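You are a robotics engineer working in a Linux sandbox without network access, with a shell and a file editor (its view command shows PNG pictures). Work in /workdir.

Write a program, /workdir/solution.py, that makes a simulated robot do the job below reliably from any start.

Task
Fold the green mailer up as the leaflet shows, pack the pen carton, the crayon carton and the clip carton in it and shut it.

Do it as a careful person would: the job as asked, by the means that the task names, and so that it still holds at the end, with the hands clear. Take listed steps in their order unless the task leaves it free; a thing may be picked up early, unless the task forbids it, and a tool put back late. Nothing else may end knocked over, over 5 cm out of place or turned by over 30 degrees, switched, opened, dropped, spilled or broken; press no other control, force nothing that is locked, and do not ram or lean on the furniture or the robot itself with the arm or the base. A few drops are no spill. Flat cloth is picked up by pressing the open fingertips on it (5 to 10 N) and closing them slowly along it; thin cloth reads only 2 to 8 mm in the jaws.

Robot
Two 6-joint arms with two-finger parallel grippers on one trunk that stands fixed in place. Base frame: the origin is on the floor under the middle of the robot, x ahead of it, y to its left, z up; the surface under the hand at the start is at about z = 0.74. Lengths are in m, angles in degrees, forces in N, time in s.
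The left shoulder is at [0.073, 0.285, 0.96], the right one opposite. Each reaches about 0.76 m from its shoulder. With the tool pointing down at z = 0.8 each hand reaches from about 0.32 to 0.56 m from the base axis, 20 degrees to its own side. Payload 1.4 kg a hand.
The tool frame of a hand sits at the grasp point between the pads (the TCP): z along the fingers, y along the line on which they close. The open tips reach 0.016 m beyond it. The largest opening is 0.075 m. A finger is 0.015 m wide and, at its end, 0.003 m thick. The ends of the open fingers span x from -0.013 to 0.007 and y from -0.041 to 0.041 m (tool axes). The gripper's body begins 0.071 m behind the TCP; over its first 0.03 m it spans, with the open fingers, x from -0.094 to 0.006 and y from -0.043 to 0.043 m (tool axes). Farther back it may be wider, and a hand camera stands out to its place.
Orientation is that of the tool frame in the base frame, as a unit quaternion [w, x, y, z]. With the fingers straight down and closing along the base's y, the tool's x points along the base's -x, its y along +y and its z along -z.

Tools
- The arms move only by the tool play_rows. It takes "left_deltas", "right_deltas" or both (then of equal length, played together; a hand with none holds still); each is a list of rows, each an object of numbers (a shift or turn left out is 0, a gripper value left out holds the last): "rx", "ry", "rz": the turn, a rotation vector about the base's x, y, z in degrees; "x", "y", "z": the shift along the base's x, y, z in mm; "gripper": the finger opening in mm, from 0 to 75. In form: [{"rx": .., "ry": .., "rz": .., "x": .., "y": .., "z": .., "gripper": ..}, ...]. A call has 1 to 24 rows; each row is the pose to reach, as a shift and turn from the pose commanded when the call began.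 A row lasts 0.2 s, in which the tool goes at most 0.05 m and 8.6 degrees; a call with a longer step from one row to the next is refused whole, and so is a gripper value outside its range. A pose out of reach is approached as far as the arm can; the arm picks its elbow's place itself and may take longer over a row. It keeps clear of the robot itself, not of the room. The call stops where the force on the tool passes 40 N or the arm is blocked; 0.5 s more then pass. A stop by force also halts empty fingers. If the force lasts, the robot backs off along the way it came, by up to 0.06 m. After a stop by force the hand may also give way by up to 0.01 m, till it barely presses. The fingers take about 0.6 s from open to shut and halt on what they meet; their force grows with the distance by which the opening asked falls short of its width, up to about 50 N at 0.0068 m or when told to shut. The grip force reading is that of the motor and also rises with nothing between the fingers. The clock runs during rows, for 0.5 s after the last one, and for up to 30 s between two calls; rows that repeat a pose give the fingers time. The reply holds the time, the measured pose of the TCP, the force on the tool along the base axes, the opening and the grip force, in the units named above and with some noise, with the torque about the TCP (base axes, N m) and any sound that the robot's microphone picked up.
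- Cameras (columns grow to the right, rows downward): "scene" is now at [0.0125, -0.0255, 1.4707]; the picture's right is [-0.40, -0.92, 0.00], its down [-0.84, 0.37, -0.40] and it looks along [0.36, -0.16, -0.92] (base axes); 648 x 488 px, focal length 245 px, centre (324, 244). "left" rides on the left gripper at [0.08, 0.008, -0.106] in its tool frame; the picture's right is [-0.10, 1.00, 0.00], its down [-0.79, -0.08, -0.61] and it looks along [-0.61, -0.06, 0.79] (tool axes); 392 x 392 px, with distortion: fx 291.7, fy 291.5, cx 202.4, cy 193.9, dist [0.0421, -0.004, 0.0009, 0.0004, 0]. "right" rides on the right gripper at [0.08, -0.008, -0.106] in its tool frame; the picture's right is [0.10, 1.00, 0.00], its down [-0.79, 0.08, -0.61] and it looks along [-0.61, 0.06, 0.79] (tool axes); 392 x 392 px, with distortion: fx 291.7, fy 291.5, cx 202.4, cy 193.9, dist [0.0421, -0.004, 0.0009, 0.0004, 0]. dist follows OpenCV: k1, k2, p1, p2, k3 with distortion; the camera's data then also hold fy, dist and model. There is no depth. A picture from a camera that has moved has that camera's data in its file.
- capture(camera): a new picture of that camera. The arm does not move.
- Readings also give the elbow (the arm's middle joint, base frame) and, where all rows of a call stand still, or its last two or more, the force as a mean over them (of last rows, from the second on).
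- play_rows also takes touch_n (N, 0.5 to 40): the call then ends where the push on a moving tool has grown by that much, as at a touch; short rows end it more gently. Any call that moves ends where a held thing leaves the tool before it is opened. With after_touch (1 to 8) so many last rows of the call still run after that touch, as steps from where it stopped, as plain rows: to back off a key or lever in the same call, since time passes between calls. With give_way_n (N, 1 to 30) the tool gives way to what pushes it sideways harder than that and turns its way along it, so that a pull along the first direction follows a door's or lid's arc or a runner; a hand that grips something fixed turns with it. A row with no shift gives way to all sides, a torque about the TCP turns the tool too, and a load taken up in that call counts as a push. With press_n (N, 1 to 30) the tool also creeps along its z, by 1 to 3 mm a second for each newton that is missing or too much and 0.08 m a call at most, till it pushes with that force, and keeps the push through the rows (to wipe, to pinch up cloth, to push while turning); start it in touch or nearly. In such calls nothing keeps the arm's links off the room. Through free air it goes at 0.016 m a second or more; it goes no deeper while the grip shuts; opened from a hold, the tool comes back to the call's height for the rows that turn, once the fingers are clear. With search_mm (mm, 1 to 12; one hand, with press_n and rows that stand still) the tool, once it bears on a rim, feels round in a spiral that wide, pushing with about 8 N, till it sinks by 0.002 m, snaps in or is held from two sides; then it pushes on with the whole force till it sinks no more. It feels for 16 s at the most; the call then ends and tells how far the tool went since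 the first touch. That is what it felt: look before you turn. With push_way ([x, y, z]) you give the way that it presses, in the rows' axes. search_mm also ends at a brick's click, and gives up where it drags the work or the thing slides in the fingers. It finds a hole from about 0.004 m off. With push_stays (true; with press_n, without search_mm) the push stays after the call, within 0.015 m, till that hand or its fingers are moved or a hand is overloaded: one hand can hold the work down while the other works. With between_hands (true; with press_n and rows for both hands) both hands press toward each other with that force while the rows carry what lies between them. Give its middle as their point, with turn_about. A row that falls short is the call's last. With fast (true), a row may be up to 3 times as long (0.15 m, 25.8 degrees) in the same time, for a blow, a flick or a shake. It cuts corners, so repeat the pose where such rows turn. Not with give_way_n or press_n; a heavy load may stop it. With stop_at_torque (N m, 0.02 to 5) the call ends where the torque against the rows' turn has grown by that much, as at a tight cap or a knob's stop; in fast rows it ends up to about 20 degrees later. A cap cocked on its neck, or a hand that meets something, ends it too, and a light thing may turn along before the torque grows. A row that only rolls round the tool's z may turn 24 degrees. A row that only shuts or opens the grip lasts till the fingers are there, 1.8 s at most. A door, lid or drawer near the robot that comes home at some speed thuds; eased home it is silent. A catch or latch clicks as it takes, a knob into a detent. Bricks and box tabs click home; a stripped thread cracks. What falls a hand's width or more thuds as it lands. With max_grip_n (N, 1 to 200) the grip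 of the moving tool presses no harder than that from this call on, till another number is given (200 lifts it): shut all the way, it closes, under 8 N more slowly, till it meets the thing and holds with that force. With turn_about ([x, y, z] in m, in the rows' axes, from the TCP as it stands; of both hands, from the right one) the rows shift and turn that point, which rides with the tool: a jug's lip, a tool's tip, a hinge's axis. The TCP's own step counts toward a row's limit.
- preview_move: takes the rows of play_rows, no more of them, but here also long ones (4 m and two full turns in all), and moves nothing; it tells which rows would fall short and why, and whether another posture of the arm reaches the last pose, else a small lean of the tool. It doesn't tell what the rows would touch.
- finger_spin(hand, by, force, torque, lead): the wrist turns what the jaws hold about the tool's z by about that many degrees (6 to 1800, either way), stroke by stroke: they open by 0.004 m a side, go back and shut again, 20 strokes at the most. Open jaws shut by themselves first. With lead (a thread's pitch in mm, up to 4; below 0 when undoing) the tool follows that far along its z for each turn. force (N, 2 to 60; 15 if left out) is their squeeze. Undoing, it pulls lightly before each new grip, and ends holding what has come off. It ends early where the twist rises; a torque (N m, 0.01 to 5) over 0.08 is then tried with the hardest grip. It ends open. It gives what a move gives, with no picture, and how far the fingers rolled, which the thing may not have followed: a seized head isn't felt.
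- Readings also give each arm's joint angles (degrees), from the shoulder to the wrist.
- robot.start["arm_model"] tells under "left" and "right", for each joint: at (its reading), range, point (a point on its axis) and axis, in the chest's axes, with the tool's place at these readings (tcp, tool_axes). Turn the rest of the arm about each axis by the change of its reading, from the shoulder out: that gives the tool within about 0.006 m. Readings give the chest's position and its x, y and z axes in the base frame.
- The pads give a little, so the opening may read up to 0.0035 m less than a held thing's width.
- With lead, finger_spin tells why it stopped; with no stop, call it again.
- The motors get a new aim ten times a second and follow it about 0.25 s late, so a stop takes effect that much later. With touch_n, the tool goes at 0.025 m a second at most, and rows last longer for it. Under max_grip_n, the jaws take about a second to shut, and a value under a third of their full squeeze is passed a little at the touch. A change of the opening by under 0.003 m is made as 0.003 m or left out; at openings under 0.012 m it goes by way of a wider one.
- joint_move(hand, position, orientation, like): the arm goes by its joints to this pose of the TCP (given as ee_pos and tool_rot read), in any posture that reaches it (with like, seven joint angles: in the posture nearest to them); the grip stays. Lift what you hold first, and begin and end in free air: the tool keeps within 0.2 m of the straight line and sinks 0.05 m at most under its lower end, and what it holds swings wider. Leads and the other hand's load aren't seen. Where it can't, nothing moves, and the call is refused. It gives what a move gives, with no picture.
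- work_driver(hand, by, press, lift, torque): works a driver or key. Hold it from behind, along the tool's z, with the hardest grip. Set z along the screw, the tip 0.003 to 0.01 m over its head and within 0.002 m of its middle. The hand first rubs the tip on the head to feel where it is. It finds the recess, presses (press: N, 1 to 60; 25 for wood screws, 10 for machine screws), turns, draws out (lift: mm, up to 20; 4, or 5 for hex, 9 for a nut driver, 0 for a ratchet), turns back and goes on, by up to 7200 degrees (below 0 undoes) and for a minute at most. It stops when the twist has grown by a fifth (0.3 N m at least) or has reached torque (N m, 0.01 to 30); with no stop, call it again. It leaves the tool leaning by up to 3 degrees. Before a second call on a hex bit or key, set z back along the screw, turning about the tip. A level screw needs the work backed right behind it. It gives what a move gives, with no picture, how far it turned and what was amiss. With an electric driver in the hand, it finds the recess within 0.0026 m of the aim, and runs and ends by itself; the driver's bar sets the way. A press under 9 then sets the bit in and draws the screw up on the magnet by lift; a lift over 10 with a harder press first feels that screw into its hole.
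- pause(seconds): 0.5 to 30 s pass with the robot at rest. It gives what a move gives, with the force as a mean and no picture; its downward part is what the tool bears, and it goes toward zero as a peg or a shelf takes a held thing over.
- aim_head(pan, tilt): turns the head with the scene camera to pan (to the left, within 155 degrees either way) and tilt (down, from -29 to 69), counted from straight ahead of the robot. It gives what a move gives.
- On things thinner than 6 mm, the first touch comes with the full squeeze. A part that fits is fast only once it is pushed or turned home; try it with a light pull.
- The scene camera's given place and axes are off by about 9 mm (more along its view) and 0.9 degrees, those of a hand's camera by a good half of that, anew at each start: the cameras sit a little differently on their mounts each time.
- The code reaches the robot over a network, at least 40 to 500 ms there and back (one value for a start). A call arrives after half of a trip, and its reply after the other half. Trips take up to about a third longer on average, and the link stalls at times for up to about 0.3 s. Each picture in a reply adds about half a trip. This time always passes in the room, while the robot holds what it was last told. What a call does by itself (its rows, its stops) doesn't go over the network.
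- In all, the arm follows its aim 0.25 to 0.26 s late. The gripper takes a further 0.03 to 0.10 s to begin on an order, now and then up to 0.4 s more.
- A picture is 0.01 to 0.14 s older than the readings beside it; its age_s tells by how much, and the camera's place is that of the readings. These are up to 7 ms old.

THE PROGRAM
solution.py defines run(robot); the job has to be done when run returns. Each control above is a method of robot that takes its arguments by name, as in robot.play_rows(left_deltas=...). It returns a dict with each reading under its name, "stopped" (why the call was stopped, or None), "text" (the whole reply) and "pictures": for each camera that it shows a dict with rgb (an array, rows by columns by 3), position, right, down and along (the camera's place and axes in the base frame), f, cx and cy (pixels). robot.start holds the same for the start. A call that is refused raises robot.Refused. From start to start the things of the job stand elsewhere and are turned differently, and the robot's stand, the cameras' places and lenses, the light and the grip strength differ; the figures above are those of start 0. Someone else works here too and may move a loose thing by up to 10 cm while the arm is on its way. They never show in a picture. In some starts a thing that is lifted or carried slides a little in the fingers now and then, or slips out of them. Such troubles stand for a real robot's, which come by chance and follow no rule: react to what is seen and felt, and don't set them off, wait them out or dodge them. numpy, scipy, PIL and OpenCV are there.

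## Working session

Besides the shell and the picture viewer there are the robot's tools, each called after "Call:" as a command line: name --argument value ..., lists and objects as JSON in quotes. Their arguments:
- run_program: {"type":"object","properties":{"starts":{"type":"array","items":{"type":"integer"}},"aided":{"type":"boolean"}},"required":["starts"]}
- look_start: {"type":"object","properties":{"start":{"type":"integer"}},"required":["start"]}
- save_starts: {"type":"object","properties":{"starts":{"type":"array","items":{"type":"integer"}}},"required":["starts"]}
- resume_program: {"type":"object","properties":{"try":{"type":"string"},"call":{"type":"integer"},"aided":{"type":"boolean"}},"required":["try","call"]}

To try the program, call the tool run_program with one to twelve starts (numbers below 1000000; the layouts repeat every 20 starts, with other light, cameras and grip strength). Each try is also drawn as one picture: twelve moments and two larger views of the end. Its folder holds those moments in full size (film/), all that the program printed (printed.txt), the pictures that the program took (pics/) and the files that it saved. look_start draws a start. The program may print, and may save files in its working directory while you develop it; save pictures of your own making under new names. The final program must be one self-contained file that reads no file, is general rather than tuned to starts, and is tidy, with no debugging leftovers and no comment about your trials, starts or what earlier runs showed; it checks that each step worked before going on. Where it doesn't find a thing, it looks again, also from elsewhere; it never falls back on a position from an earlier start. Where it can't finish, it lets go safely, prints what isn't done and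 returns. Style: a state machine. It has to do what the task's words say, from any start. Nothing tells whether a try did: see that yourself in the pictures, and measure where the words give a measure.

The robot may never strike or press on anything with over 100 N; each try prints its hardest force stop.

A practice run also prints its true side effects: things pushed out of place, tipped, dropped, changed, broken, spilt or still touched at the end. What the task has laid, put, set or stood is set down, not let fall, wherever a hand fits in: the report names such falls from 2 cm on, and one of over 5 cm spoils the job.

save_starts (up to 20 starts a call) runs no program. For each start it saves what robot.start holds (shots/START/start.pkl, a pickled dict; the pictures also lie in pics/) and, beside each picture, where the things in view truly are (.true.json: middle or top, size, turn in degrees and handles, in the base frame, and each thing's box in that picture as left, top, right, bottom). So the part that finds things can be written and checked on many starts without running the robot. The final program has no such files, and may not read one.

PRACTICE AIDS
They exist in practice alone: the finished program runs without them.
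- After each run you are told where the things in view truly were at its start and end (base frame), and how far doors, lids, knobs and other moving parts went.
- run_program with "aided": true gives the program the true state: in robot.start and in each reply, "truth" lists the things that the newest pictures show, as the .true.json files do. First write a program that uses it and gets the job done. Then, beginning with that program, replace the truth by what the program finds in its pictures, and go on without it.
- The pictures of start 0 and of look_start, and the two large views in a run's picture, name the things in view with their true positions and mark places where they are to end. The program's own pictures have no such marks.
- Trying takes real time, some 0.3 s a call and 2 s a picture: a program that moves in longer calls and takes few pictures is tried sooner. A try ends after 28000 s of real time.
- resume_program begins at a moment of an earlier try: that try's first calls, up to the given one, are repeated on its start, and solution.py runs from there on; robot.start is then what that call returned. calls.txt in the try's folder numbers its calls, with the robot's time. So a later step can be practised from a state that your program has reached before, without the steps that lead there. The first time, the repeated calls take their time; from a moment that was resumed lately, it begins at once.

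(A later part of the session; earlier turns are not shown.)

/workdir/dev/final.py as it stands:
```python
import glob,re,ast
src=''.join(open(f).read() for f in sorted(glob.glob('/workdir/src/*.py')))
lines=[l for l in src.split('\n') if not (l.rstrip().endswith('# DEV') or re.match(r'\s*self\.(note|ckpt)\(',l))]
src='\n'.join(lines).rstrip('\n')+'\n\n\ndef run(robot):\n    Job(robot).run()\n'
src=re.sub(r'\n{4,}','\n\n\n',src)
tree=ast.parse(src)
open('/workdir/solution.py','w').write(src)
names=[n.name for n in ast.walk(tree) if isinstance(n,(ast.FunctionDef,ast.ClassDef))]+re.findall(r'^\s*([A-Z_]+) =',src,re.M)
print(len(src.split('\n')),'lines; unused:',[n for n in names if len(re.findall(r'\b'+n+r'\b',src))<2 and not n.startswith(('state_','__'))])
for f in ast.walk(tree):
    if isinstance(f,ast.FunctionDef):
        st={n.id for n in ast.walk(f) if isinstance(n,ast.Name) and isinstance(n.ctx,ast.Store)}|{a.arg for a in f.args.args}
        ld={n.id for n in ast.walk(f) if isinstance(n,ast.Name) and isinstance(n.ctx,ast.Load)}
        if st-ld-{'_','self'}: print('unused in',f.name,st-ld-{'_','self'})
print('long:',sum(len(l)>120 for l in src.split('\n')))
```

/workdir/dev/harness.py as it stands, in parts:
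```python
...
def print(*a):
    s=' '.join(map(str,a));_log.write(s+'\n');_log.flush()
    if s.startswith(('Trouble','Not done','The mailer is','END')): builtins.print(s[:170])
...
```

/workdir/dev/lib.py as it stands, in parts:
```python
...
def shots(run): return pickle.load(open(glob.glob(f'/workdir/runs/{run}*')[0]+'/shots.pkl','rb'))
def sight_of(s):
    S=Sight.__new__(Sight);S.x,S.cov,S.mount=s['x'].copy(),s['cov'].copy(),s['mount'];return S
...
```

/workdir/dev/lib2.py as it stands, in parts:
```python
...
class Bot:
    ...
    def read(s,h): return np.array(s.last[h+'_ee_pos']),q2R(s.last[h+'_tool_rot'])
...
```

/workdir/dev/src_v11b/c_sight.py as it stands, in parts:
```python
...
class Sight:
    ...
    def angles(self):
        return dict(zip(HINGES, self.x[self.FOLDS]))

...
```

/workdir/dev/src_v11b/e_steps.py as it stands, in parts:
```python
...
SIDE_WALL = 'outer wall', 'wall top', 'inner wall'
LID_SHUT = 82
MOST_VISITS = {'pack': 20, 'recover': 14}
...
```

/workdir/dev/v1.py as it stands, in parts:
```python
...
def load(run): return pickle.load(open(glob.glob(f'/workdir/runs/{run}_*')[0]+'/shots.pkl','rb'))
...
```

Call:
resume_program --try "115_start4017" --call 355 --aided true

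```text
start 4017: the program ran to its end; ended at 987 s after 421 calls; force stops 0; side effects: clip carton was let fall 5 cm into its place; picture: runs/120_start4017/film.png
truly, at the start (base frame, m): green mailer middle [0.393, -0.077, 0.741], turned -90.0 degrees; pen carton middle [0.544, 0.161, 0.748], turned -101.0 degrees; green mailer inside top [0.397, -0.077, 0.743], turned -90.0 degrees; crayon carton middle [0.435, 0.24, 0.748], turned -90.0 degrees; clip carton middle [0.405, -0.431, 0.749], turned -60.0 degrees; green mailer left front ear middle [0.3, 0.047, 0.741], turned to -0.0 degrees (shut 90.0, open 0.0); green mailer left wall top middle [0.392, 0.102, 0.741], turned to 0.0 degrees (shut 90.0, open 0.0); green mailer left outer wall middle [0.392, 0.063, 0.741], turned to -0.0 degrees (shut 90.0, open 0.0); green mailer left inner wall middle [0.392, 0.142, 0.741], turned to 0.0 degrees (shut 90.0, open 0.0); green mailer left back ear middle [0.484, 0.048, 0.741], turned to 0.0 degrees (shut 90.0, open 0.0); green mailer front wall middle [0.3, -0.078, 0.741], turned to 0.0 degrees (shut 90.0, open 0.0); green mailer right front ear middle [0.302, -0.203, 0.741], turned to -0.0 degrees (shut 90.0, open 0.0); green mailer right outer wall middle [0.393, -0.218, 0.741], turned to -0.0 degrees (shut 90.0, open 0.0); green mailer right wall top middle [0.394, -0.257, 0.741], turned to 0.0 degrees (shut 90.0, open 0.0); green mailer back wall middle [0.486, -0.077, 0.741], turned to -0.0 degrees (shut 90.0, open 0.0); green mailer right inner wall middle [0.394, -0.297, 0.741], turned to 0.0 degrees (shut 90.0, open 0.0)
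truly, at the end (base frame, m): green mailer middle [0.388, -0.064, 0.741], turned -82.0 degrees; pen carton middle [0.356, -0.05, 0.751], turned -81.0 degrees; green mailer left wall top middle [0.374, 0.035, 0.815], turned to 85.8 degrees (shut 90.0, open 0.0); green mailer right wall top middle [0.402, -0.163, 0.815], turned to 88.6 degrees (shut 90.0, open 0.0); green mailer left lid wing middle [0.373, 0.027, 0.795], turned to 89.1 degrees (shut 90.0, open 0.0); green mailer right lid wing middle [0.4, -0.156, 0.795], turned to 89.2 degrees (shut 90.0, open 0.0); green mailer left outer wall middle [0.373, 0.038, 0.778], turned to 89.6 degrees (shut 90.0, open 0.0); green mailer right outer wall middle [0.403, -0.166, 0.778], turned to 89.6 degrees (shut 90.0, open 0.0); green mailer tuck flap middle [0.336, -0.072, 0.797], turned to 96.8 degrees (shut 90.0, open 0.0); green mailer lid middle [0.39, -0.064, 0.822], turned to 81.8 degrees (shut 90.0, open 0.0); green mailer front wall middle [0.332, -0.072, 0.778], turned to 89.5 degrees (shut 90.0, open 0.0); green mailer back wall middle [0.444, -0.056, 0.778], turned to 90.1 degrees (shut 90.0, open 0.0); sealed card mailer middle [0.593, -0.48, 0.744], turned -93.0 degrees; yellow t-shirt middle [0.528, 0.53, 0.772], its own corners (two of the hem, then the upper outer ends) [[0.449, 0.525, 0.741], [0.521, 0.533, 0.741], [0.577, 0.431, 0.741], [0.473, 0.606, 0.741]], the middle of its top edge [0.612, 0.507, 0.745], 21% lying open
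truly, parts that move: green mailer left front ear turns from 90 (shut) to 0 (open) degrees: -0 at the start, -0 to 89.5 on the way, 89.5 at the end; green mailer left wall top turns from 90 (shut) to 0 (open) degrees: 0 at the start, 0 to 86 on the way, 85.8 at the end; green mailer left outer wall turns from 90 (shut) to 0 (open) degrees: -0 at the start, -0 to 89.6 on the way, 89.6 at the end; green mailer left inner wall turns from 90 (shut) to 0 (open) degrees: 0 at the start, 0 to 93.5 on the way, 93.5 at the end; green mailer left back ear turns from 90 (shut) to 0 (open) degrees: 0 at the start, 0 to 89.6 on the way, 89.5 at the end; green mailer front wall turns from 90 (shut) to 0 (open) degrees: 0 at the start, 0 to 89.7 on the way, 89.5 at the end; green mailer right front ear turns from 90 (shut) to 0 (open) degrees: -0 at the start, -0 to 89.6 on the way, 89.6 at the end; green mailer right outer wall turns from 90 (shut) to 0 (open) degrees: -0 at the start, -0 to 89.6 on the way, 89.6 at the end
Trouble in "pack": what was held has left the fingers
Trouble in "pack": what was held has left the fingers
Trouble in "pack": what was held has left the fingers
Trouble in "press lid": the lid stands at only 81 degrees
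Trouble in "press lid": the lid stands at only 82 degrees
Trouble in "press lid": the lid stands at only 82 degrees
The mailer is folded, packed and shut.
END 776 bw=90 fw=90 llw=89 low=90 lwt=86 lid=82 rlw=89 row=90 rwt=89 tf=97 @388,-64,8
```

```bash
cd /workdir; cat runs/120_start4017/log.txt | cut -c1-200 | grep  "DROP\|inside\|down\|off\|Troub\|END\|!!" | head -48
```

```text
DROP pen 70 [('pen carton', [0.365, -0.015, 0.799], -92.0, 41)]
Trouble in "pack": what was held has left the fingers
  inside pen 3119 [-44.1   5.1  14.9 128.9]
  inside pen 5245 [-26.1 -58.4  20.1  93.8]
    down  @372,-82,-3 | r [ 3  6 13] F [ 1 -1 -8] g44
  inside pen 5781 [-21.  -67.   25.9  83.1]
DROP crayon 100 [('crayon carton', [0.367, 0.018, 0.824], -94.0, 4)]
Trouble in "pack": what was held has left the fingers
  inside crayon 1223 [-59.9 104.8  13.2 129.9]
  inside crayon 2688 [-36.7 -15.4  27.5  93.1]
    down  @369,-84,-3 | r [18 18 39] F [  0  -2 -10] g16
  inside crayon 2293 [ 17.6 -30.6  36.9  93.2]
    down  @376,-82,-7 | r [ 2  1 20] F [ 0 -1 -3] g16
  inside crayon 2859 [ -6.7 -56.8  11.9  58.4]
DROP clip 92 [('clip carton', [0.355, -0.154, 0.775], -96.0, 112)]
Trouble in "pack": what was held has left the fingers
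  inside clip 5300 [-35.7 -88.8   6.4 -49.3]
    down  @390,-36,-8 | r [ 0  4 37] F [ 0  1 -2] g39
  inside clip 5362 [-27.4 -78.5  14.2 -30.6]
Trouble in "press lid": the lid stands at only 81 degrees
Trouble in "press lid": the lid stands at only 82 degrees
Trouble in "press lid": the lid stands at only 82 degrees
END 776 bw=90 fw=90 llw=89 low=90 lwt=86 lid=82 rlw=89 row=90 rwt=89 tf=97 @388,-64,8
```

```bash
cd /workdir; for d in runs/115_*; do grep "L inspect" $d/log.txt | tail -1 | cut -c1-120; done; grep -A30 "def press_lid" src/i_lid.py; python3 - <<'EOF'
exec(open('/workdir/dev/lib.py').read())
import glob
for d in sorted(glob.glob('/workdir/runs/115_*')):
    S=pickle.load(open(d+'/shots.pkl','rb'));s=sight_of(S[-1]);print(d[-4:],round(s.angles['lid'],1),round(s.angles['back wall'],1),end=' | ')
EOF
```

```text
  L inspect lid=91~86 @375,-32,11 d3,7,2 0.93
  L inspect llw=89~79 lid=91~86 @367,-30,8 d-11,-1,-1 0.91
  L inspect llw=90~94 lid=91~87 @361,-36,15 d5,-0,-1 0.93
  L inspect lid=91~86 @373,-31,7 d6,1,0 0.91
  L inspect liw=94~90 lwt=85~90 lid=91~86 @373,-28,11 d-14,7,1 0.93
  L inspect llw=91~94 lid=91~86 @373,-29,9 d-10,2,0 0.93
  L inspect lid=91~86 @369,-34,7 d12,6,1 0.91
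  L inspect llw=98~102 lid=91~86 @368,-29,8 d0,12,2 0.92
  L inspect llw=89~80 lwt=86~90 lid=91~86 @369,-29,9 d-9,6,1 0.94
  L inspect llw=92~95 lwt=86~90 lid=91~87 @369,-31,10 d-0,-6,-1 0.90
    def press_lid(self):
        """Press the lid home, following the mailer as it yields."""
        for lid, tuck in ((80, 96), (92, 88)):
            self.hands.move(left=self.behind_lid(lid, 5), speed=50)
            self.look({'lid': min(lid + 3, 91), 'tuck flap': tuck})
        self.hands.move(left=self.behind_lid(90, off=30), speed=30)
4003 90.3 90.0 | 4006 90.5 90.0 | 4007 90.3 90.0 | 4009 90.4 90.0 | 4012 90.3 90.0 | 4013 90.3 90.0 | 4014 90.3 90.0 | 4015 90.3 90.0 | 4017 90.3 90.0 | 4019 90.2 90.0 | 
```

```bash
cd /workdir; sed -i 's/^LID_SHUT = 82/LID_SHUT = 84/' src/e_steps.py; cp -r src dev/src_v12; python3 dev/final.py; wc -l solution.py; grep -n "DEV\|note(\|ckpt" solution.py | head
```

```text
2152 lines; unused: []
long: 0
2151 solution.py
```

Call:
run_program --starts '[5000,5001,5002,5004,5005,5008,5010,5011,5016,5018]'

```text
start 5000: the program ran to its end; ended at 965 s after 553 calls; force stops 1, the hardest at 40 N; side effects: none; picture: runs/121_start5000/film.png
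truly, at the start (base frame, m): green mailer middle [0.251, -0.135, 0.741], turned -78.0 degrees; pen carton middle [0.467, 0.143, 0.748], turned -126.0 degrees; green mailer inside top [0.255, -0.134, 0.743], turned -78.0 degrees; crayon carton middle [0.331, 0.182, 0.748], turned -78.0 degrees; clip carton middle [0.324, -0.485, 0.749], turned -90.0 degrees; green mailer left wall top middle [0.213, 0.041, 0.741], turned to 0.0 degrees (shut 90.0, open 0.0); green mailer left back ear middle [0.314, 0.007, 0.741], turned to 0.0 degrees (shut 90.0, open 0.0); green mailer left inner wall middle [0.205, 0.079, 0.741], turned to 0.0 degrees (shut 90.0, open 0.0); green mailer left outer wall middle [0.222, 0.002, 0.741], turned to -0.0 degrees (shut 90.0, open 0.0); green mailer left lid wing middle [0.406, 0.02, 0.741], turned to 0.0 degrees (shut 90.0, open 0.0); green mailer right back ear middle [0.368, -0.238, 0.741], turned to 0.0 degrees (shut 90.0, open 0.0); green mailer right outer wall middle [0.281, -0.272, 0.741], turned to -0.0 degrees (shut 90.0, open 0.0); green mailer right wall top middle [0.29, -0.311, 0.741], turned to 0.0 degrees (shut 90.0, open 0.0); green mailer back wall middle [0.342, -0.115, 0.741], turned to -0.0 degrees (shut 90.0, open 0.0); green mailer right inner wall middle [0.298, -0.349, 0.741], turned to 0.0 degrees (shut 90.0, open 0.0); green mailer right lid wing middle [0.457, -0.212, 0.741], turned to 0.0 degrees (shut 90.0, open 0.0)
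truly, at the end (base frame, m): green mailer middle [0.37, -0.035, 0.741], turned -79.0 degrees; green mailer left wall top middle [0.351, 0.063, 0.815], turned to 88.5 degrees (shut 90.0, open 0.0); green mailer right wall top middle [0.39, -0.134, 0.815], turned to 88.4 degrees (shut 90.0, open 0.0); green mailer left outer wall middle [0.35, 0.066, 0.778], turned to 89.6 degrees (shut 90.0, open 0.0); green mailer left lid wing middle [0.354, 0.055, 0.785], turned to 90.2 degrees (shut 90.0, open 0.0); green mailer left inner wall middle [0.351, 0.059, 0.779], turned to 90.9 degrees (shut 90.0, open 0.0); green mailer right outer wall middle [0.39, -0.137, 0.778], turned to 89.6 degrees (shut 90.0, open 0.0); green mailer right inner wall middle [0.389, -0.13, 0.779], turned to 91.0 degrees (shut 90.0, open 0.0); green mailer right lid wing middle [0.39, -0.125, 0.785], turned to 90.8 degrees (shut 90.0, open 0.0); green mailer lid middle [0.37, -0.035, 0.812], turned to 91.3 degrees (shut 90.0, open 0.0); green mailer front wall middle [0.314, -0.047, 0.778], turned to 89.3 degrees (shut 90.0, open 0.0); yellow t-shirt middle [0.428, 0.479, 0.772], its own corners (two of the hem, then the upper outer ends) [[0.349, 0.475, 0.741], [0.421, 0.483, 0.741], [0.477, 0.381, 0.741], [0.373, 0.556, 0.741]], the middle of its top edge [0.512, 0.457, 0.745], 21% lying open; green mailer back wall middle [0.425, -0.025, 0.778], turned to 91.0 degrees (shut 90.0, open 0.0); sealed card mailer middle [0.494, -0.526, 0.744], turned -94.0 degrees
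truly, parts that move: green mailer left wall top turns from 90 (shut) to 0 (open) degrees: 0 at the start, -0.1 to 98.4 on the way, 88.5 at the end; green mailer left back ear turns from 90 (shut) to 0 (open) degrees: 0 at the start, -3.4 to 172 on the way, 89.5 at the end; green mailer left inner wall turns from 90 (shut) to 0 (open) degrees: 0 at the start, -0.1 to 97.4 on the way, 90.9 at the end; green mailer left outer wall turns from 90 (shut) to 0 (open) degrees: -0 at the start, -0 to 90.5 on the way, 89.6 at the end; green mailer left lid wing turns from 90 (shut) to 0 (open) degrees: 0 at the start, -1.9 to 166.9 on the way, 90.2 at the end; green mailer right back ear turns from 90 (shut) to 0 (open) degrees: 0 at the start, -1.4 to 172 on the way, 89.5 at the end; green mailer right outer wall turns from 90 (shut) to 0 (open) degrees: -0 at the start, -0.2 to 90.5 on the way, 89.6 at the end; green mailer right wall top turns from 90 (shut) to 0 (open) degrees: 0 at the start, 0 to 98.7 on the way, 88.4 at the end
Trouble in "front wall": a move was broken off: stopped in row 7 (left hand): the force on the tool passed its limit at 40 N (the readings are from after the stop); the commanded pose is now the measured one
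The mailer is folded, packed and shut.

start 5001: the program ran to its end; ended at 781 s after 501 calls; force stops 0; side effects: none; picture: runs/121_start5001/film.png
truly, at the start (base frame, m): green mailer middle [0.28, -0.107, 0.741], turned -89.0 degrees; pen carton middle [0.502, 0.19, 0.748], turned -73.0 degrees; green mailer inside top [0.284, -0.107, 0.743], turned -89.0 degrees; crayon carton middle [0.33, 0.23, 0.748], turned -109.0 degrees; clip carton middle [0.299, -0.44, 0.749], turned -89.0 degrees; green mailer left wall top middle [0.275, 0.073, 0.741], turned to 0.0 degrees (shut 90.0, open 0.0); green mailer left outer wall middle [0.276, 0.033, 0.741], turned to -0.0 degrees (shut 90.0, open 0.0); green mailer right outer wall middle [0.283, -0.247, 0.741], turned to -0.0 degrees (shut 90.0, open 0.0); green mailer left inner wall middle [0.274, 0.112, 0.741], turned to 0.0 degrees (shut 90.0, open 0.0); green mailer right back ear middle [0.375, -0.23, 0.741], turned to 0.0 degrees (shut 90.0, open 0.0); green mailer right wall top middle [0.284, -0.287, 0.741], turned to 0.0 degrees (shut 90.0, open 0.0); green mailer left front ear middle [0.185, 0.016, 0.741], turned to -0.0 degrees (shut 90.0, open 0.0); green mailer left back ear middle [0.368, 0.021, 0.741], turned to 0.0 degrees (shut 90.0, open 0.0); green mailer right inner wall middle [0.285, -0.326, 0.741], turned to 0.0 degrees (shut 90.0, open 0.0); green mailer back wall middle [0.373, -0.104, 0.741], turned to -0.0 degrees (shut 90.0, open 0.0); green mailer right front ear middle [0.191, -0.234, 0.741], turned to -0.0 degrees (shut 90.0, open 0.0)
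truly, at the end (base frame, m): green mailer middle [0.387, -0.024, 0.741], turned -79.0 degrees; green mailer left wall top middle [0.368, 0.075, 0.815], turned to 89.2 degrees (shut 90.0, open 0.0); green mailer right wall top middle [0.406, -0.122, 0.815], turned to 88.3 degrees (shut 90.0, open 0.0); green mailer left outer wall middle [0.368, 0.078, 0.778], turned to 89.6 degrees (shut 90.0, open 0.0); green mailer right outer wall middle [0.407, -0.125, 0.778], turned to 89.6 degrees (shut 90.0, open 0.0); green mailer left lid wing middle [0.372, 0.067, 0.785], turned to 89.2 degrees (shut 90.0, open 0.0); green mailer left inner wall middle [0.369, 0.071, 0.779], turned to 90.3 degrees (shut 90.0, open 0.0); green mailer right inner wall middle [0.406, -0.118, 0.779], turned to 91.2 degrees (shut 90.0, open 0.0); green mailer right lid wing middle [0.407, -0.113, 0.785], turned to 90.8 degrees (shut 90.0, open 0.0); green mailer lid middle [0.388, -0.024, 0.812], turned to 91.4 degrees (shut 90.0, open 0.0); green mailer front wall middle [0.331, -0.035, 0.778], turned to 89.3 degrees (shut 90.0, open 0.0); sealed card mailer middle [0.479, -0.499, 0.744], turned -97.0 degrees; green mailer back wall middle [0.442, -0.013, 0.778], turned to 91.0 degrees (shut 90.0, open 0.0); yellow t-shirt middle [0.428, 0.529, 0.772], its own corners (two of the hem, then the upper outer ends) [[0.349, 0.525, 0.741], [0.421, 0.533, 0.741], [0.477, 0.431, 0.741], [0.373, 0.606, 0.741]], the middle of its top edge [0.512, 0.507, 0.745], 21% lying open
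truly, parts that move: green mailer left wall top turns from 90 (shut) to 0 (open) degrees: 0 at the start, -0.1 to 98.7 on the way, 89.2 at the end; green mailer left outer wall turns from 90 (shut) to 0 (open) degrees: -0 at the start, -0.1 to 90.4 on the way, 89.6 at the end; green mailer right outer wall turns from 90 (shut) to 0 (open) degrees: -0 at the start, -0.1 to 90.7 on the way, 89.6 at the end; green mailer left inner wall turns from 90 (shut) to 0 (open) degrees: 0 at the start, 0 to 97.6 on the way, 90.3 at the end; green mailer right back ear turns from 90 (shut) to 0 (open) degrees: 0 at the start, 0 to 172 on the way, 89.5 at the end; green mailer right wall top turns from 90 (shut) to 0 (open) degrees: 0 at the start, 0 to 96.9 on the way, 88.3 at the end; green mailer left front ear turns from 90 (shut) to 0 (open) degrees: -0 at the start, -45 to 172 on the way, 89.5 at the end; green mailer left back ear turns from 90 (shut) to 0 (open) degrees: 0 at the start, -3.5 to 172 on the way, 89.5 at the end
The mailer is folded, packed and shut.

start 5002: the program ran to its end; ended at 733 s after 485 calls; force stops 0; side effects: none; picture: runs/121_start5002/film.png
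truly, at the start (base frame, m): green mailer middle [0.311, 0.058, 0.741], turned -81.0 degrees; pen carton middle [0.519, 0.326, 0.748], turned -116.0 degrees; green mailer inside top [0.315, 0.059, 0.743], turned -81.0 degrees; crayon carton middle [0.382, 0.364, 0.748], turned -89.0 degrees; clip carton middle [0.38, -0.29, 0.749], turned -87.0 degrees; green mailer right outer wall middle [0.334, -0.08, 0.741], turned to -0.0 degrees (shut 90.0, open 0.0); green mailer left inner wall middle [0.275, 0.274, 0.741], turned to 0.0 degrees (shut 90.0, open 0.0); green mailer left wall top middle [0.281, 0.235, 0.741], turned to 0.0 degrees (shut 90.0, open 0.0); green mailer right wall top middle [0.34, -0.119, 0.741], turned to 0.0 degrees (shut 90.0, open 0.0); green mailer left outer wall middle [0.288, 0.196, 0.741], turned to -0.0 degrees (shut 90.0, open 0.0); green mailer right front ear middle [0.241, -0.081, 0.741], turned to -0.0 degrees (shut 90.0, open 0.0); green mailer right inner wall middle [0.347, -0.158, 0.741], turned to 0.0 degrees (shut 90.0, open 0.0); green mailer right back ear middle [0.422, -0.05, 0.741], turned to 0.0 degrees (shut 90.0, open 0.0); green mailer left back ear middle [0.38, 0.197, 0.741], turned to 0.0 degrees (shut 90.0, open 0.0); green mailer left front ear middle [0.2, 0.166, 0.741], turned to -0.0 degrees (shut 90.0, open 0.0); green mailer front wall middle [0.219, 0.043, 0.741], turned to 0.0 degrees (shut 90.0, open 0.0)
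truly, at the end (base frame, m): green mailer left wall top middle [0.33, 0.071, 0.815], turned to 89.0 degrees (shut 90.0, open 0.0); green mailer right wall top middle [0.386, -0.122, 0.815], turned to 86.9 degrees (shut 90.0, open 0.0); green mailer left outer wall middle [0.329, 0.074, 0.778], turned to 89.6 degrees (shut 90.0, open 0.0); green mailer right outer wall middle [0.387, -0.125, 0.778], turned to 89.6 degrees (shut 90.0, open 0.0); green mailer left lid wing middle [0.334, 0.064, 0.785], turned to 89.2 degrees (shut 90.0, open 0.0); green mailer left inner wall middle [0.331, 0.067, 0.779], turned to 90.4 degrees (shut 90.0, open 0.0); green mailer right lid wing middle [0.385, -0.114, 0.785], turned to 89.2 degrees (shut 90.0, open 0.0); green mailer right inner wall middle [0.385, -0.118, 0.779], turned to 92.6 degrees (shut 90.0, open 0.0); green mailer front wall middle [0.303, -0.041, 0.778], turned to 89.3 degrees (shut 90.0, open 0.0); green mailer lid middle [0.358, -0.025, 0.812], turned to 91.4 degrees (shut 90.0, open 0.0); sealed card mailer middle [0.558, -0.337, 0.744], turned -90.0 degrees; green mailer back wall middle [0.412, -0.01, 0.778], turned to 91.0 degrees (shut 90.0, open 0.0)
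truly, parts that move: green mailer right outer wall turns from 90 (shut) to 0 (open) degrees: -0 at the start, -0.4 to 90.6 on the way, 89.6 at the end; green mailer left inner wall turns from 90 (shut) to 0 (open) degrees: 0 at the start, 0 to 99.4 on the way, 90.4 at the end; green mailer left wall top turns from 90 (shut) to 0 (open) degrees: 0 at the start, 0 to 99 on the way, 89 at the end; green mailer right wall top turns from 90 (shut) to 0 (open) degrees: 0 at the start, 0 to 98.9 on the way, 86.9 at the end; green mailer left outer wall turns from 90 (shut) to 0 (open) degrees: -0 at the start, -0 to 90.5 on the way, 89.6 at the end; green mailer right front ear turns from 90 (shut) to 0 (open) degrees: -0 at the start, -62.5 to 172 on the way, 89.5 at the end; green mailer right inner wall turns from 90 (shut) to 0 (open) degrees: 0 at the start, 0 to 110.5 on the way, 92.6 at the end; green mailer right back ear turns from 90 (shut) to 0 (open) degrees: 0 at the start, -1.1 to 172 on the way, 89.5 at the end
The mailer is folded, packed and shut.

start 5004: the program ran to its end; ended at 761 s after 486 calls; force stops 0; side effects: none; picture: runs/121_start5004/film.png
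truly, at the start (base frame, m): green mailer middle [0.368, 0.064, 0.741], turned -85.0 degrees; pen carton middle [0.608, 0.336, 0.748], turned -65.0 degrees; green mailer inside top [0.372, 0.064, 0.743], turned -85.0 degrees; crayon carton middle [0.433, 0.381, 0.748], turned -100.0 degrees; clip carton middle [0.434, -0.289, 0.749], turned -73.0 degrees; green mailer right front ear middle [0.289, -0.069, 0.741], turned to -0.0 degrees (shut 90.0, open 0.0); green mailer front wall middle [0.276, 0.055, 0.741], turned to 0.0 degrees (shut 90.0, open 0.0); green mailer right outer wall middle [0.381, -0.076, 0.741], turned to -0.0 degrees (shut 90.0, open 0.0); green mailer right wall top middle [0.385, -0.115, 0.741], turned to 0.0 degrees (shut 90.0, open 0.0); green mailer right inner wall middle [0.389, -0.154, 0.741], turned to 0.0 degrees (shut 90.0, open 0.0); green mailer left inner wall middle [0.347, 0.282, 0.741], turned to 0.0 degrees (shut 90.0, open 0.0); green mailer left wall top middle [0.351, 0.243, 0.741], turned to 0.0 degrees (shut 90.0, open 0.0); green mailer left front ear middle [0.265, 0.18, 0.741], turned to -0.0 degrees (shut 90.0, open 0.0); green mailer left outer wall middle [0.355, 0.203, 0.741], turned to -0.0 degrees (shut 90.0, open 0.0); green mailer right back ear middle [0.471, -0.052, 0.741], turned to 0.0 degrees (shut 90.0, open 0.0); green mailer back wall middle [0.461, 0.073, 0.741], turned to -0.0 degrees (shut 90.0, open 0.0)
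truly, at the end (base frame, m): green mailer middle [0.372, -0.026, 0.741], turned -77.0 degrees; green mailer left wall top middle [0.35, 0.072, 0.815], turned to 86.9 degrees (shut 90.0, open 0.0); green mailer right wall top middle [0.394, -0.123, 0.815], turned to 86.5 degrees (shut 90.0, open 0.0); green mailer left outer wall middle [0.349, 0.075, 0.778], turned to 89.6 degrees (shut 90.0, open 0.0); green mailer right outer wall middle [0.395, -0.127, 0.778], turned to 89.6 degrees (shut 90.0, open 0.0); green mailer left lid wing middle [0.353, 0.065, 0.785], turned to 89.2 degrees (shut 90.0, open 0.0); green mailer left inner wall middle [0.35, 0.068, 0.779], turned to 92.5 degrees (shut 90.0, open 0.0); green mailer right lid wing middle [0.394, -0.115, 0.785], turned to 89.5 degrees (shut 90.0, open 0.0); green mailer right inner wall middle [0.393, -0.12, 0.779], turned to 93.0 degrees (shut 90.0, open 0.0); green mailer lid middle [0.372, -0.026, 0.812], turned to 91.4 degrees (shut 90.0, open 0.0); green mailer front wall middle [0.316, -0.038, 0.778], turned to 89.3 degrees (shut 90.0, open 0.0); green mailer back wall middle [0.426, -0.013, 0.778], turned to 91.0 degrees (shut 90.0, open 0.0); sealed card mailer middle [0.616, -0.351, 0.744], turned -96.0 degrees
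truly, parts that move: green mailer right front ear turns from 90 (shut) to 0 (open) degrees: -0 at the start, -66.7 to 172 on the way, 89.5 at the end; green mailer front wall turns from 90 (shut) to 0 (open) degrees: 0 at the start, 0 to 158 on the way, 89.3 at the end; green mailer right outer wall turns from 90 (shut) to 0 (open) degrees: -0 at the start, -0.5 to 90.6 on the way, 89.6 at the end; green mailer right wall top turns from 90 (shut) to 0 (open) degrees: 0 at the start, 0 to 98.8 on the way, 86.5 at the end; green mailer right inner wall turns from 90 (shut) to 0 (open) degrees: 0 at the start, 0 to 108.4 on the way, 93 at the end; green mailer left inner wall turns from 90 (shut) to 0 (open) degrees: 0 at the start, 0 to 111 on the way, 92.5 at the end; green mailer left wall top turns from 90 (shut) to 0 (open) degrees: 0 at the start, -0.1 to 98.5 on the way, 86.9 at the end; green mailer left front ear turns from 90 (shut) to 0 (open) degrees: -0 at the start, -66.7 to 172 on the way, 89.5 at the end
The mailer is folded, packed and shut.

start 5005: the program ran to its end; ended at 863 s after 478 calls; force stops 0; side effects: none; picture: runs/121_start5005/film.png
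truly, at the start (base frame, m): green mailer middle [0.351, -0.099, 0.741], turned -91.0 degrees; pen carton middle [0.555, 0.154, 0.748], turned -116.0 degrees; green mailer inside top [0.355, -0.1, 0.743], turned -91.0 degrees; crayon carton middle [0.366, 0.229, 0.748], turned -93.0 degrees; clip carton middle [0.36, -0.447, 0.749], turned -84.0 degrees; green mailer left front ear middle [0.261, 0.027, 0.741], turned to -0.0 degrees (shut 90.0, open 0.0); green mailer left outer wall middle [0.353, 0.041, 0.741], turned to -0.0 degrees (shut 90.0, open 0.0); green mailer left wall top middle [0.354, 0.08, 0.741], turned to 0.0 degrees (shut 90.0, open 0.0); green mailer left inner wall middle [0.354, 0.12, 0.741], turned to 0.0 degrees (shut 90.0, open 0.0); green mailer right outer wall middle [0.348, -0.239, 0.741], turned to -0.0 degrees (shut 90.0, open 0.0); green mailer right wall top middle [0.348, -0.279, 0.741], turned to 0.0 degrees (shut 90.0, open 0.0); green mailer right front ear middle [0.257, -0.223, 0.741], turned to -0.0 degrees (shut 90.0, open 0.0); green mailer front wall middle [0.258, -0.098, 0.741], turned to 0.0 degrees (shut 90.0, open 0.0); green mailer right inner wall middle [0.347, -0.319, 0.741], turned to 0.0 degrees (shut 90.0, open 0.0); green mailer right back ear middle [0.44, -0.226, 0.741], turned to 0.0 degrees (shut 90.0, open 0.0); green mailer left back ear middle [0.444, 0.024, 0.741], turned to 0.0 degrees (shut 90.0, open 0.0)
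truly, at the end (base frame, m): green mailer middle [0.371, -0.03, 0.741], turned -80.0 degrees; green mailer left wall top middle [0.355, 0.069, 0.815], turned to 86.7 degrees (shut 90.0, open 0.0); green mailer right wall top middle [0.388, -0.128, 0.815], turned to 89.3 degrees (shut 90.0, open 0.0); green mailer left outer wall middle [0.354, 0.073, 0.778], turned to 89.6 degrees (shut 90.0, open 0.0); green mailer left inner wall middle [0.355, 0.065, 0.779], turned to 92.7 degrees (shut 90.0, open 0.0); green mailer left lid wing middle [0.358, 0.061, 0.785], turned to 91.5 degrees (shut 90.0, open 0.0); green mailer right outer wall middle [0.389, -0.132, 0.778], turned to 89.6 degrees (shut 90.0, open 0.0); green mailer right inner wall middle [0.387, -0.125, 0.779], turned to 90.2 degrees (shut 90.0, open 0.0); green mailer right lid wing middle [0.388, -0.12, 0.785], turned to 90.7 degrees (shut 90.0, open 0.0); green mailer lid middle [0.372, -0.03, 0.812], turned to 91.4 degrees (shut 90.0, open 0.0); green mailer front wall middle [0.315, -0.039, 0.778], turned to 89.3 degrees (shut 90.0, open 0.0); green mailer back wall middle [0.426, -0.02, 0.778], turned to 91.0 degrees (shut 90.0, open 0.0); sealed card mailer middle [0.541, -0.512, 0.744], turned -96.0 degrees; yellow t-shirt middle [0.478, 0.529, 0.772], its own corners (two of the hem, then the upper outer ends) [[0.399, 0.525, 0.741], [0.471, 0.533, 0.741], [0.527, 0.431, 0.741], [0.423, 0.606, 0.741]], the middle of its top edge [0.562, 0.507, 0.745], 21% lying open
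truly, parts that move: green mailer left front ear turns from 90 (shut) to 0 (open) degrees: -0 at the start, -62.5 to 172 on the way, 89.5 at the end; green mailer left outer wall turns from 90 (shut) to 0 (open) degrees: -0 at the start, -0 to 90.5 on the way, 89.6 at the end; green mailer left wall top turns from 90 (shut) to 0 (open) degrees: 0 at the start, -0.1 to 98.8 on the way, 86.7 at the end; green mailer left inner wall turns from 90 (shut) to 0 (open) degrees: 0 at the start, -0.1 to 110.2 on the way, 92.7 at the end; green mailer right outer wall turns from 90 (shut) to 0 (open) degrees: -0 at the start, -0 to 90.6 on the way, 89.6 at the end; green mailer right wall top turns from 90 (shut) to 0 (open) degrees: 0 at the start, 0 to 98.9 on the way, 89.3 at the end; green mailer right front ear turns from 90 (shut) to 0 (open) degrees: -0 at the start, -62.5 to 172 on the way, 89.7 at the end; green mailer front wall turns from 90 (shut) to 0 (open) degrees: 0 at the start, 0 to 156.7 on the way, 89.3 at the end
The mailer is folded, packed and shut.

start 5008: the program ran to its end; ended at 822 s after 485 calls; force stops 0; side effects: none; picture: runs/121_start5008/film.png
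truly, at the start (base frame, m): green mailer middle [0.373, -0.047, 0.741], turned -86.0 degrees; pen carton middle [0.566, 0.187, 0.748], turned -64.0 degrees; green mailer inside top [0.377, -0.047, 0.743], turned -86.0 degrees; crayon carton middle [0.404, 0.281, 0.748], turned -97.0 degrees; clip carton middle [0.422, -0.38, 0.749], turned -116.0 degrees; green mailer left wall top middle [0.36, 0.133, 0.741], turned to 0.0 degrees (shut 90.0, open 0.0); green mailer left outer wall middle [0.363, 0.093, 0.741], turned to -0.0 degrees (shut 90.0, open 0.0); green mailer left inner wall middle [0.357, 0.172, 0.741], turned to 0.0 degrees (shut 90.0, open 0.0); green mailer left front ear middle [0.272, 0.071, 0.741], turned to -0.0 degrees (shut 90.0, open 0.0); green mailer left back ear middle [0.455, 0.085, 0.741], turned to 0.0 degrees (shut 90.0, open 0.0); green mailer front wall middle [0.28, -0.054, 0.741], turned to 0.0 degrees (shut 90.0, open 0.0); green mailer right front ear middle [0.291, -0.178, 0.741], turned to -0.0 degrees (shut 90.0, open 0.0); green mailer right outer wall middle [0.383, -0.186, 0.741], turned to -0.0 degrees (shut 90.0, open 0.0); green mailer back wall middle [0.466, -0.04, 0.741], turned to -0.0 degrees (shut 90.0, open 0.0); green mailer right wall top middle [0.386, -0.226, 0.741], turned to 0.0 degrees (shut 90.0, open 0.0); green mailer left lid wing middle [0.548, 0.086, 0.741], turned to 0.0 degrees (shut 90.0, open 0.0)
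truly, at the end (base frame, m): green mailer middle [0.382, -0.047, 0.741], turned -83.0 degrees; green mailer left wall top middle [0.37, 0.053, 0.815], turned to 86.4 degrees (shut 90.0, open 0.0); green mailer right wall top middle [0.394, -0.146, 0.815], turned to 89.1 degrees (shut 90.0, open 0.0); green mailer left outer wall middle [0.369, 0.056, 0.778], turned to 89.6 degrees (shut 90.0, open 0.0); green mailer right outer wall middle [0.395, -0.149, 0.778], turned to 89.6 degrees (shut 90.0, open 0.0); green mailer left lid wing middle [0.373, 0.044, 0.785], turned to 91.2 degrees (shut 90.0, open 0.0); green mailer left inner wall middle [0.37, 0.049, 0.779], turned to 93.0 degrees (shut 90.0, open 0.0); green mailer right lid wing middle [0.395, -0.138, 0.785], turned to 89.8 degrees (shut 90.0, open 0.0); green mailer right inner wall middle [0.394, -0.142, 0.779], turned to 90.3 degrees (shut 90.0, open 0.0); green mailer lid middle [0.382, -0.047, 0.812], turned to 91.4 degrees (shut 90.0, open 0.0); green mailer front wall middle [0.325, -0.054, 0.778], turned to 89.3 degrees (shut 90.0, open 0.0); green mailer back wall middle [0.437, -0.04, 0.778], turned to 91.0 degrees (shut 90.0, open 0.0); sealed card mailer middle [0.601, -0.463, 0.744], turned -94.0 degrees; yellow t-shirt middle [0.528, 0.58, 0.772], its own corners (two of the hem, then the upper outer ends) [[0.449, 0.575, 0.741], [0.521, 0.583, 0.741], [0.577, 0.481, 0.741], [0.473, 0.656, 0.741]], the middle of its top edge [0.612, 0.557, 0.745], 21% lying open
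truly, parts that move: green mailer left wall top turns from 90 (shut) to 0 (open) degrees: 0 at the start, -0.1 to 98.9 on the way, 86.4 at the end; green mailer left outer wall turns from 90 (shut) to 0 (open) degrees: -0 at the start, -0 to 90.5 on the way, 89.6 at the end; green mailer left inner wall turns from 90 (shut) to 0 (open) degrees: 0 at the start, -0.1 to 111.6 on the way, 93 at the end; green mailer left front ear turns from 90 (shut) to 0 (open) degrees: -0 at the start, -53.7 to 172 on the way, 89.5 at the end; green mailer left back ear turns from 90 (shut) to 0 (open) degrees: 0 at the start, -3.2 to 172 on the way, 89.6 at the end; green mailer front wall turns from 90 (shut) to 0 (open) degrees: 0 at the start, 0 to 154.2 on the way, 89.3 at the end; green mailer right front ear turns from 90 (shut) to 0 (open) degrees: -0 at the start, -53.7 to 172 on the way, 89.6 at the end; green mailer right outer wall turns from 90 (shut) to 0 (open) degrees: -0 at the start, -0 to 90.7 on the way, 89.6 at the end
The mailer is folded, packed and shut.

start 5010: the program ran to its end; ended at 880 s after 498 calls; force stops 0; side effects: none; picture: runs/121_start5010/film.png
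truly, at the start (base frame, m): green mailer middle [0.284, -0.033, 0.741], turned -88.0 degrees; pen carton middle [0.463, 0.25, 0.748], turned -119.0 degrees; green mailer inside top [0.288, -0.033, 0.743], turned -88.0 degrees; crayon carton middle [0.335, 0.29, 0.748], turned -90.0 degrees; clip carton middle [0.304, -0.386, 0.749], turned -87.0 degrees; green mailer left inner wall middle [0.276, 0.186, 0.741], turned to 0.0 degrees (shut 90.0, open 0.0); green mailer right back ear middle [0.38, -0.155, 0.741], turned to 0.0 degrees (shut 90.0, open 0.0); green mailer right outer wall middle [0.29, -0.173, 0.741], turned to -0.0 degrees (shut 90.0, open 0.0); green mailer left wall top middle [0.277, 0.146, 0.741], turned to 0.0 degrees (shut 90.0, open 0.0); green mailer back wall middle [0.377, -0.03, 0.741], turned to -0.0 degrees (shut 90.0, open 0.0); green mailer left back ear middle [0.371, 0.095, 0.741], turned to 0.0 degrees (shut 90.0, open 0.0); green mailer left outer wall middle [0.279, 0.107, 0.741], turned to -0.0 degrees (shut 90.0, open 0.0); green mailer right wall top middle [0.291, -0.213, 0.741], turned to 0.0 degrees (shut 90.0, open 0.0); green mailer right front ear middle [0.197, -0.162, 0.741], turned to -0.0 degrees (shut 90.0, open 0.0); green mailer front wall middle [0.191, -0.037, 0.741], turned to 0.0 degrees (shut 90.0, open 0.0); green mailer left lid wing middle [0.463, 0.093, 0.741], turned to 0.0 degrees (shut 90.0, open 0.0)
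truly, at the end (base frame, m): green mailer middle [0.371, -0.025, 0.741], turned -81.0 degrees; green mailer left wall top middle [0.355, 0.074, 0.815], turned to 85.3 degrees (shut 90.0, open 0.0); green mailer right wall top middle [0.387, -0.124, 0.815], turned to 88.9 degrees (shut 90.0, open 0.0); green mailer left outer wall middle [0.355, 0.077, 0.778], turned to 89.6 degrees (shut 90.0, open 0.0); green mailer right outer wall middle [0.387, -0.128, 0.778], turned to 89.6 degrees (shut 90.0, open 0.0); green mailer left inner wall middle [0.356, 0.07, 0.779], turned to 94.1 degrees (shut 90.0, open 0.0); green mailer right lid wing middle [0.387, -0.116, 0.785], turned to 89.4 degrees (shut 90.0, open 0.0); green mailer right inner wall middle [0.386, -0.12, 0.779], turned to 90.5 degrees (shut 90.0, open 0.0); green mailer lid middle [0.371, -0.025, 0.812], turned to 91.4 degrees (shut 90.0, open 0.0); green mailer front wall middle [0.315, -0.034, 0.778], turned to 89.3 degrees (shut 90.0, open 0.0); sealed card mailer middle [0.53, -0.439, 0.744], turned -100.0 degrees; green mailer back wall middle [0.426, -0.017, 0.778], turned to 91.0 degrees (shut 90.0, open 0.0); yellow t-shirt middle [0.428, 0.579, 0.772], its own corners (two of the hem, then the upper outer ends) [[0.349, 0.575, 0.741], [0.421, 0.583, 0.741], [0.477, 0.481, 0.741], [0.373, 0.656, 0.741]], the middle of its top edge [0.512, 0.557, 0.745], 21% lying open
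truly, parts that move: green mailer left inner wall turns from 90 (shut) to 0 (open) degrees: 0 at the start, 0 to 111.4 on the way, 94.1 at the end; green mailer right back ear turns from 90 (shut) to 0 (open) degrees: 0 at the start, -1 to 172 on the way, 89.5 at the end; green mailer right outer wall turns from 90 (shut) to 0 (open) degrees: -0 at the start, -1.1 to 90.6 on the way, 89.6 at the end; green mailer left wall top turns from 90 (shut) to 0 (open) degrees: 0 at the start, 0 to 98.8 on the way, 85.3 at the end; green mailer back wall turns from 90 (shut) to 0 (open) degrees: -0 at the start, -0.1 to 135 on the way, 91 at the end; green mailer left back ear turns from 90 (shut) to 0 (open) degrees: 0 at the start, -3.7 to 172 on the way, 89.5 at the end; green mailer left outer wall turns from 90 (shut) to 0 (open) degrees: -0 at the start, -0 to 90.5 on the way, 89.6 at the end; green mailer right wall top turns from 90 (shut) to 0 (open) degrees: 0 at the start, -0.2 to 98.9 on the way, 88.9 at the end
The mailer is folded, packed and shut.

start 5011: the program ran to its end; ended at 752 s after 493 calls; force stops 0; side effects: none; picture: runs/121_start5011/film.png
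truly, at the start (base frame, m): green mailer middle [0.285, -0.03, 0.741], turned -92.0 degrees; pen carton middle [0.497, 0.201, 0.748], turned -116.0 degrees; green mailer inside top [0.289, -0.031, 0.743], turned -92.0 degrees; crayon carton middle [0.335, 0.29, 0.748], turned -90.0 degrees; clip carton middle [0.306, -0.395, 0.749], turned -78.0 degrees; green mailer left outer wall middle [0.291, 0.109, 0.741], turned to -0.0 degrees (shut 90.0, open 0.0); green mailer left wall top middle [0.293, 0.149, 0.741], turned to 0.0 degrees (shut 90.0, open 0.0); green mailer right outer wall middle [0.279, -0.17, 0.741], turned to -0.0 degrees (shut 90.0, open 0.0); green mailer left back ear middle [0.382, 0.091, 0.741], turned to 0.0 degrees (shut 90.0, open 0.0); green mailer right back ear middle [0.371, -0.159, 0.741], turned to 0.0 degrees (shut 90.0, open 0.0); green mailer left inner wall middle [0.295, 0.188, 0.741], turned to 0.0 degrees (shut 90.0, open 0.0); green mailer back wall middle [0.378, -0.034, 0.741], turned to -0.0 degrees (shut 90.0, open 0.0); green mailer right wall top middle [0.277, -0.21, 0.741], turned to 0.0 degrees (shut 90.0, open 0.0); green mailer left front ear middle [0.199, 0.099, 0.741], turned to -0.0 degrees (shut 90.0, open 0.0); green mailer right front ear middle [0.188, -0.152, 0.741], turned to -0.0 degrees (shut 90.0, open 0.0); green mailer right inner wall middle [0.276, -0.249, 0.741], turned to 0.0 degrees (shut 90.0, open 0.0)
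truly, at the end (base frame, m): green mailer middle [0.359, -0.031, 0.741], turned -82.0 degrees; green mailer left wall top middle [0.345, 0.068, 0.815], turned to 87.6 degrees (shut 90.0, open 0.0); green mailer right wall top middle [0.373, -0.13, 0.815], turned to 87.8 degrees (shut 90.0, open 0.0); green mailer left outer wall middle [0.345, 0.071, 0.778], turned to 89.6 degrees (shut 90.0, open 0.0); green mailer right outer wall middle [0.374, -0.134, 0.778], turned to 89.6 degrees (shut 90.0, open 0.0); green mailer left lid wing middle [0.348, 0.061, 0.785], turned to 89.2 degrees (shut 90.0, open 0.0); green mailer left inner wall middle [0.346, 0.064, 0.779], turned to 91.8 degrees (shut 90.0, open 0.0); green mailer right lid wing middle [0.374, -0.122, 0.785], turned to 89.2 degrees (shut 90.0, open 0.0); green mailer right inner wall middle [0.373, -0.127, 0.779], turned to 91.6 degrees (shut 90.0, open 0.0); green mailer lid middle [0.36, -0.031, 0.812], turned to 91.4 degrees (shut 90.0, open 0.0); green mailer front wall middle [0.303, -0.039, 0.778], turned to 89.3 degrees (shut 90.0, open 0.0); green mailer back wall middle [0.415, -0.023, 0.778], turned to 91.0 degrees (shut 90.0, open 0.0); sealed card mailer middle [0.548, -0.471, 0.744], turned -88.0 degrees; yellow t-shirt middle [0.428, 0.579, 0.772], its own corners (two of the hem, then the upper outer ends) [[0.349, 0.575, 0.741], [0.421, 0.583, 0.741], [0.477, 0.481, 0.741], [0.373, 0.656, 0.741]], the middle of its top edge [0.512, 0.557, 0.745], 21% lying open
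truly, parts that move: green mailer left outer wall turns from 90 (shut) to 0 (open) degrees: -0 at the start, -0 to 90.5 on the way, 89.6 at the end; green mailer left wall top turns from 90 (shut) to 0 (open) degrees: 0 at the start, 0 to 98.9 on the way, 87.6 at the end; green mailer right outer wall turns from 90 (shut) to 0 (open) degrees: -0 at the start, -0 to 90.6 on the way, 89.6 at the end; green mailer left back ear turns from 90 (shut) to 0 (open) degrees: 0 at the start, -3.9 to 172 on the way, 89.5 at the end; green mailer right back ear turns from 90 (shut) to 0 (open) degrees: 0 at the start, -0.9 to 172 on the way, 89.5 at the end; green mailer left inner wall turns from 90 (shut) to 0 (open) degrees: 0 at the start, 0 to 108.4 on the way, 91.8 at the end; green mailer back wall turns from 90 (shut) to 0 (open) degrees: -0 at the start, -0.1 to 135 on the way, 91 at the end; green mailer right wall top turns from 90 (shut) to 0 (open) degrees: 0 at the start, 0 to 98.9 on the way, 87.8 at the end
The mailer is folded, packed and shut.

start 5016: the program ran to its end; ended at 842 s after 517 calls; force stops 0; side effects: none; picture: runs/121_start5016/film.png
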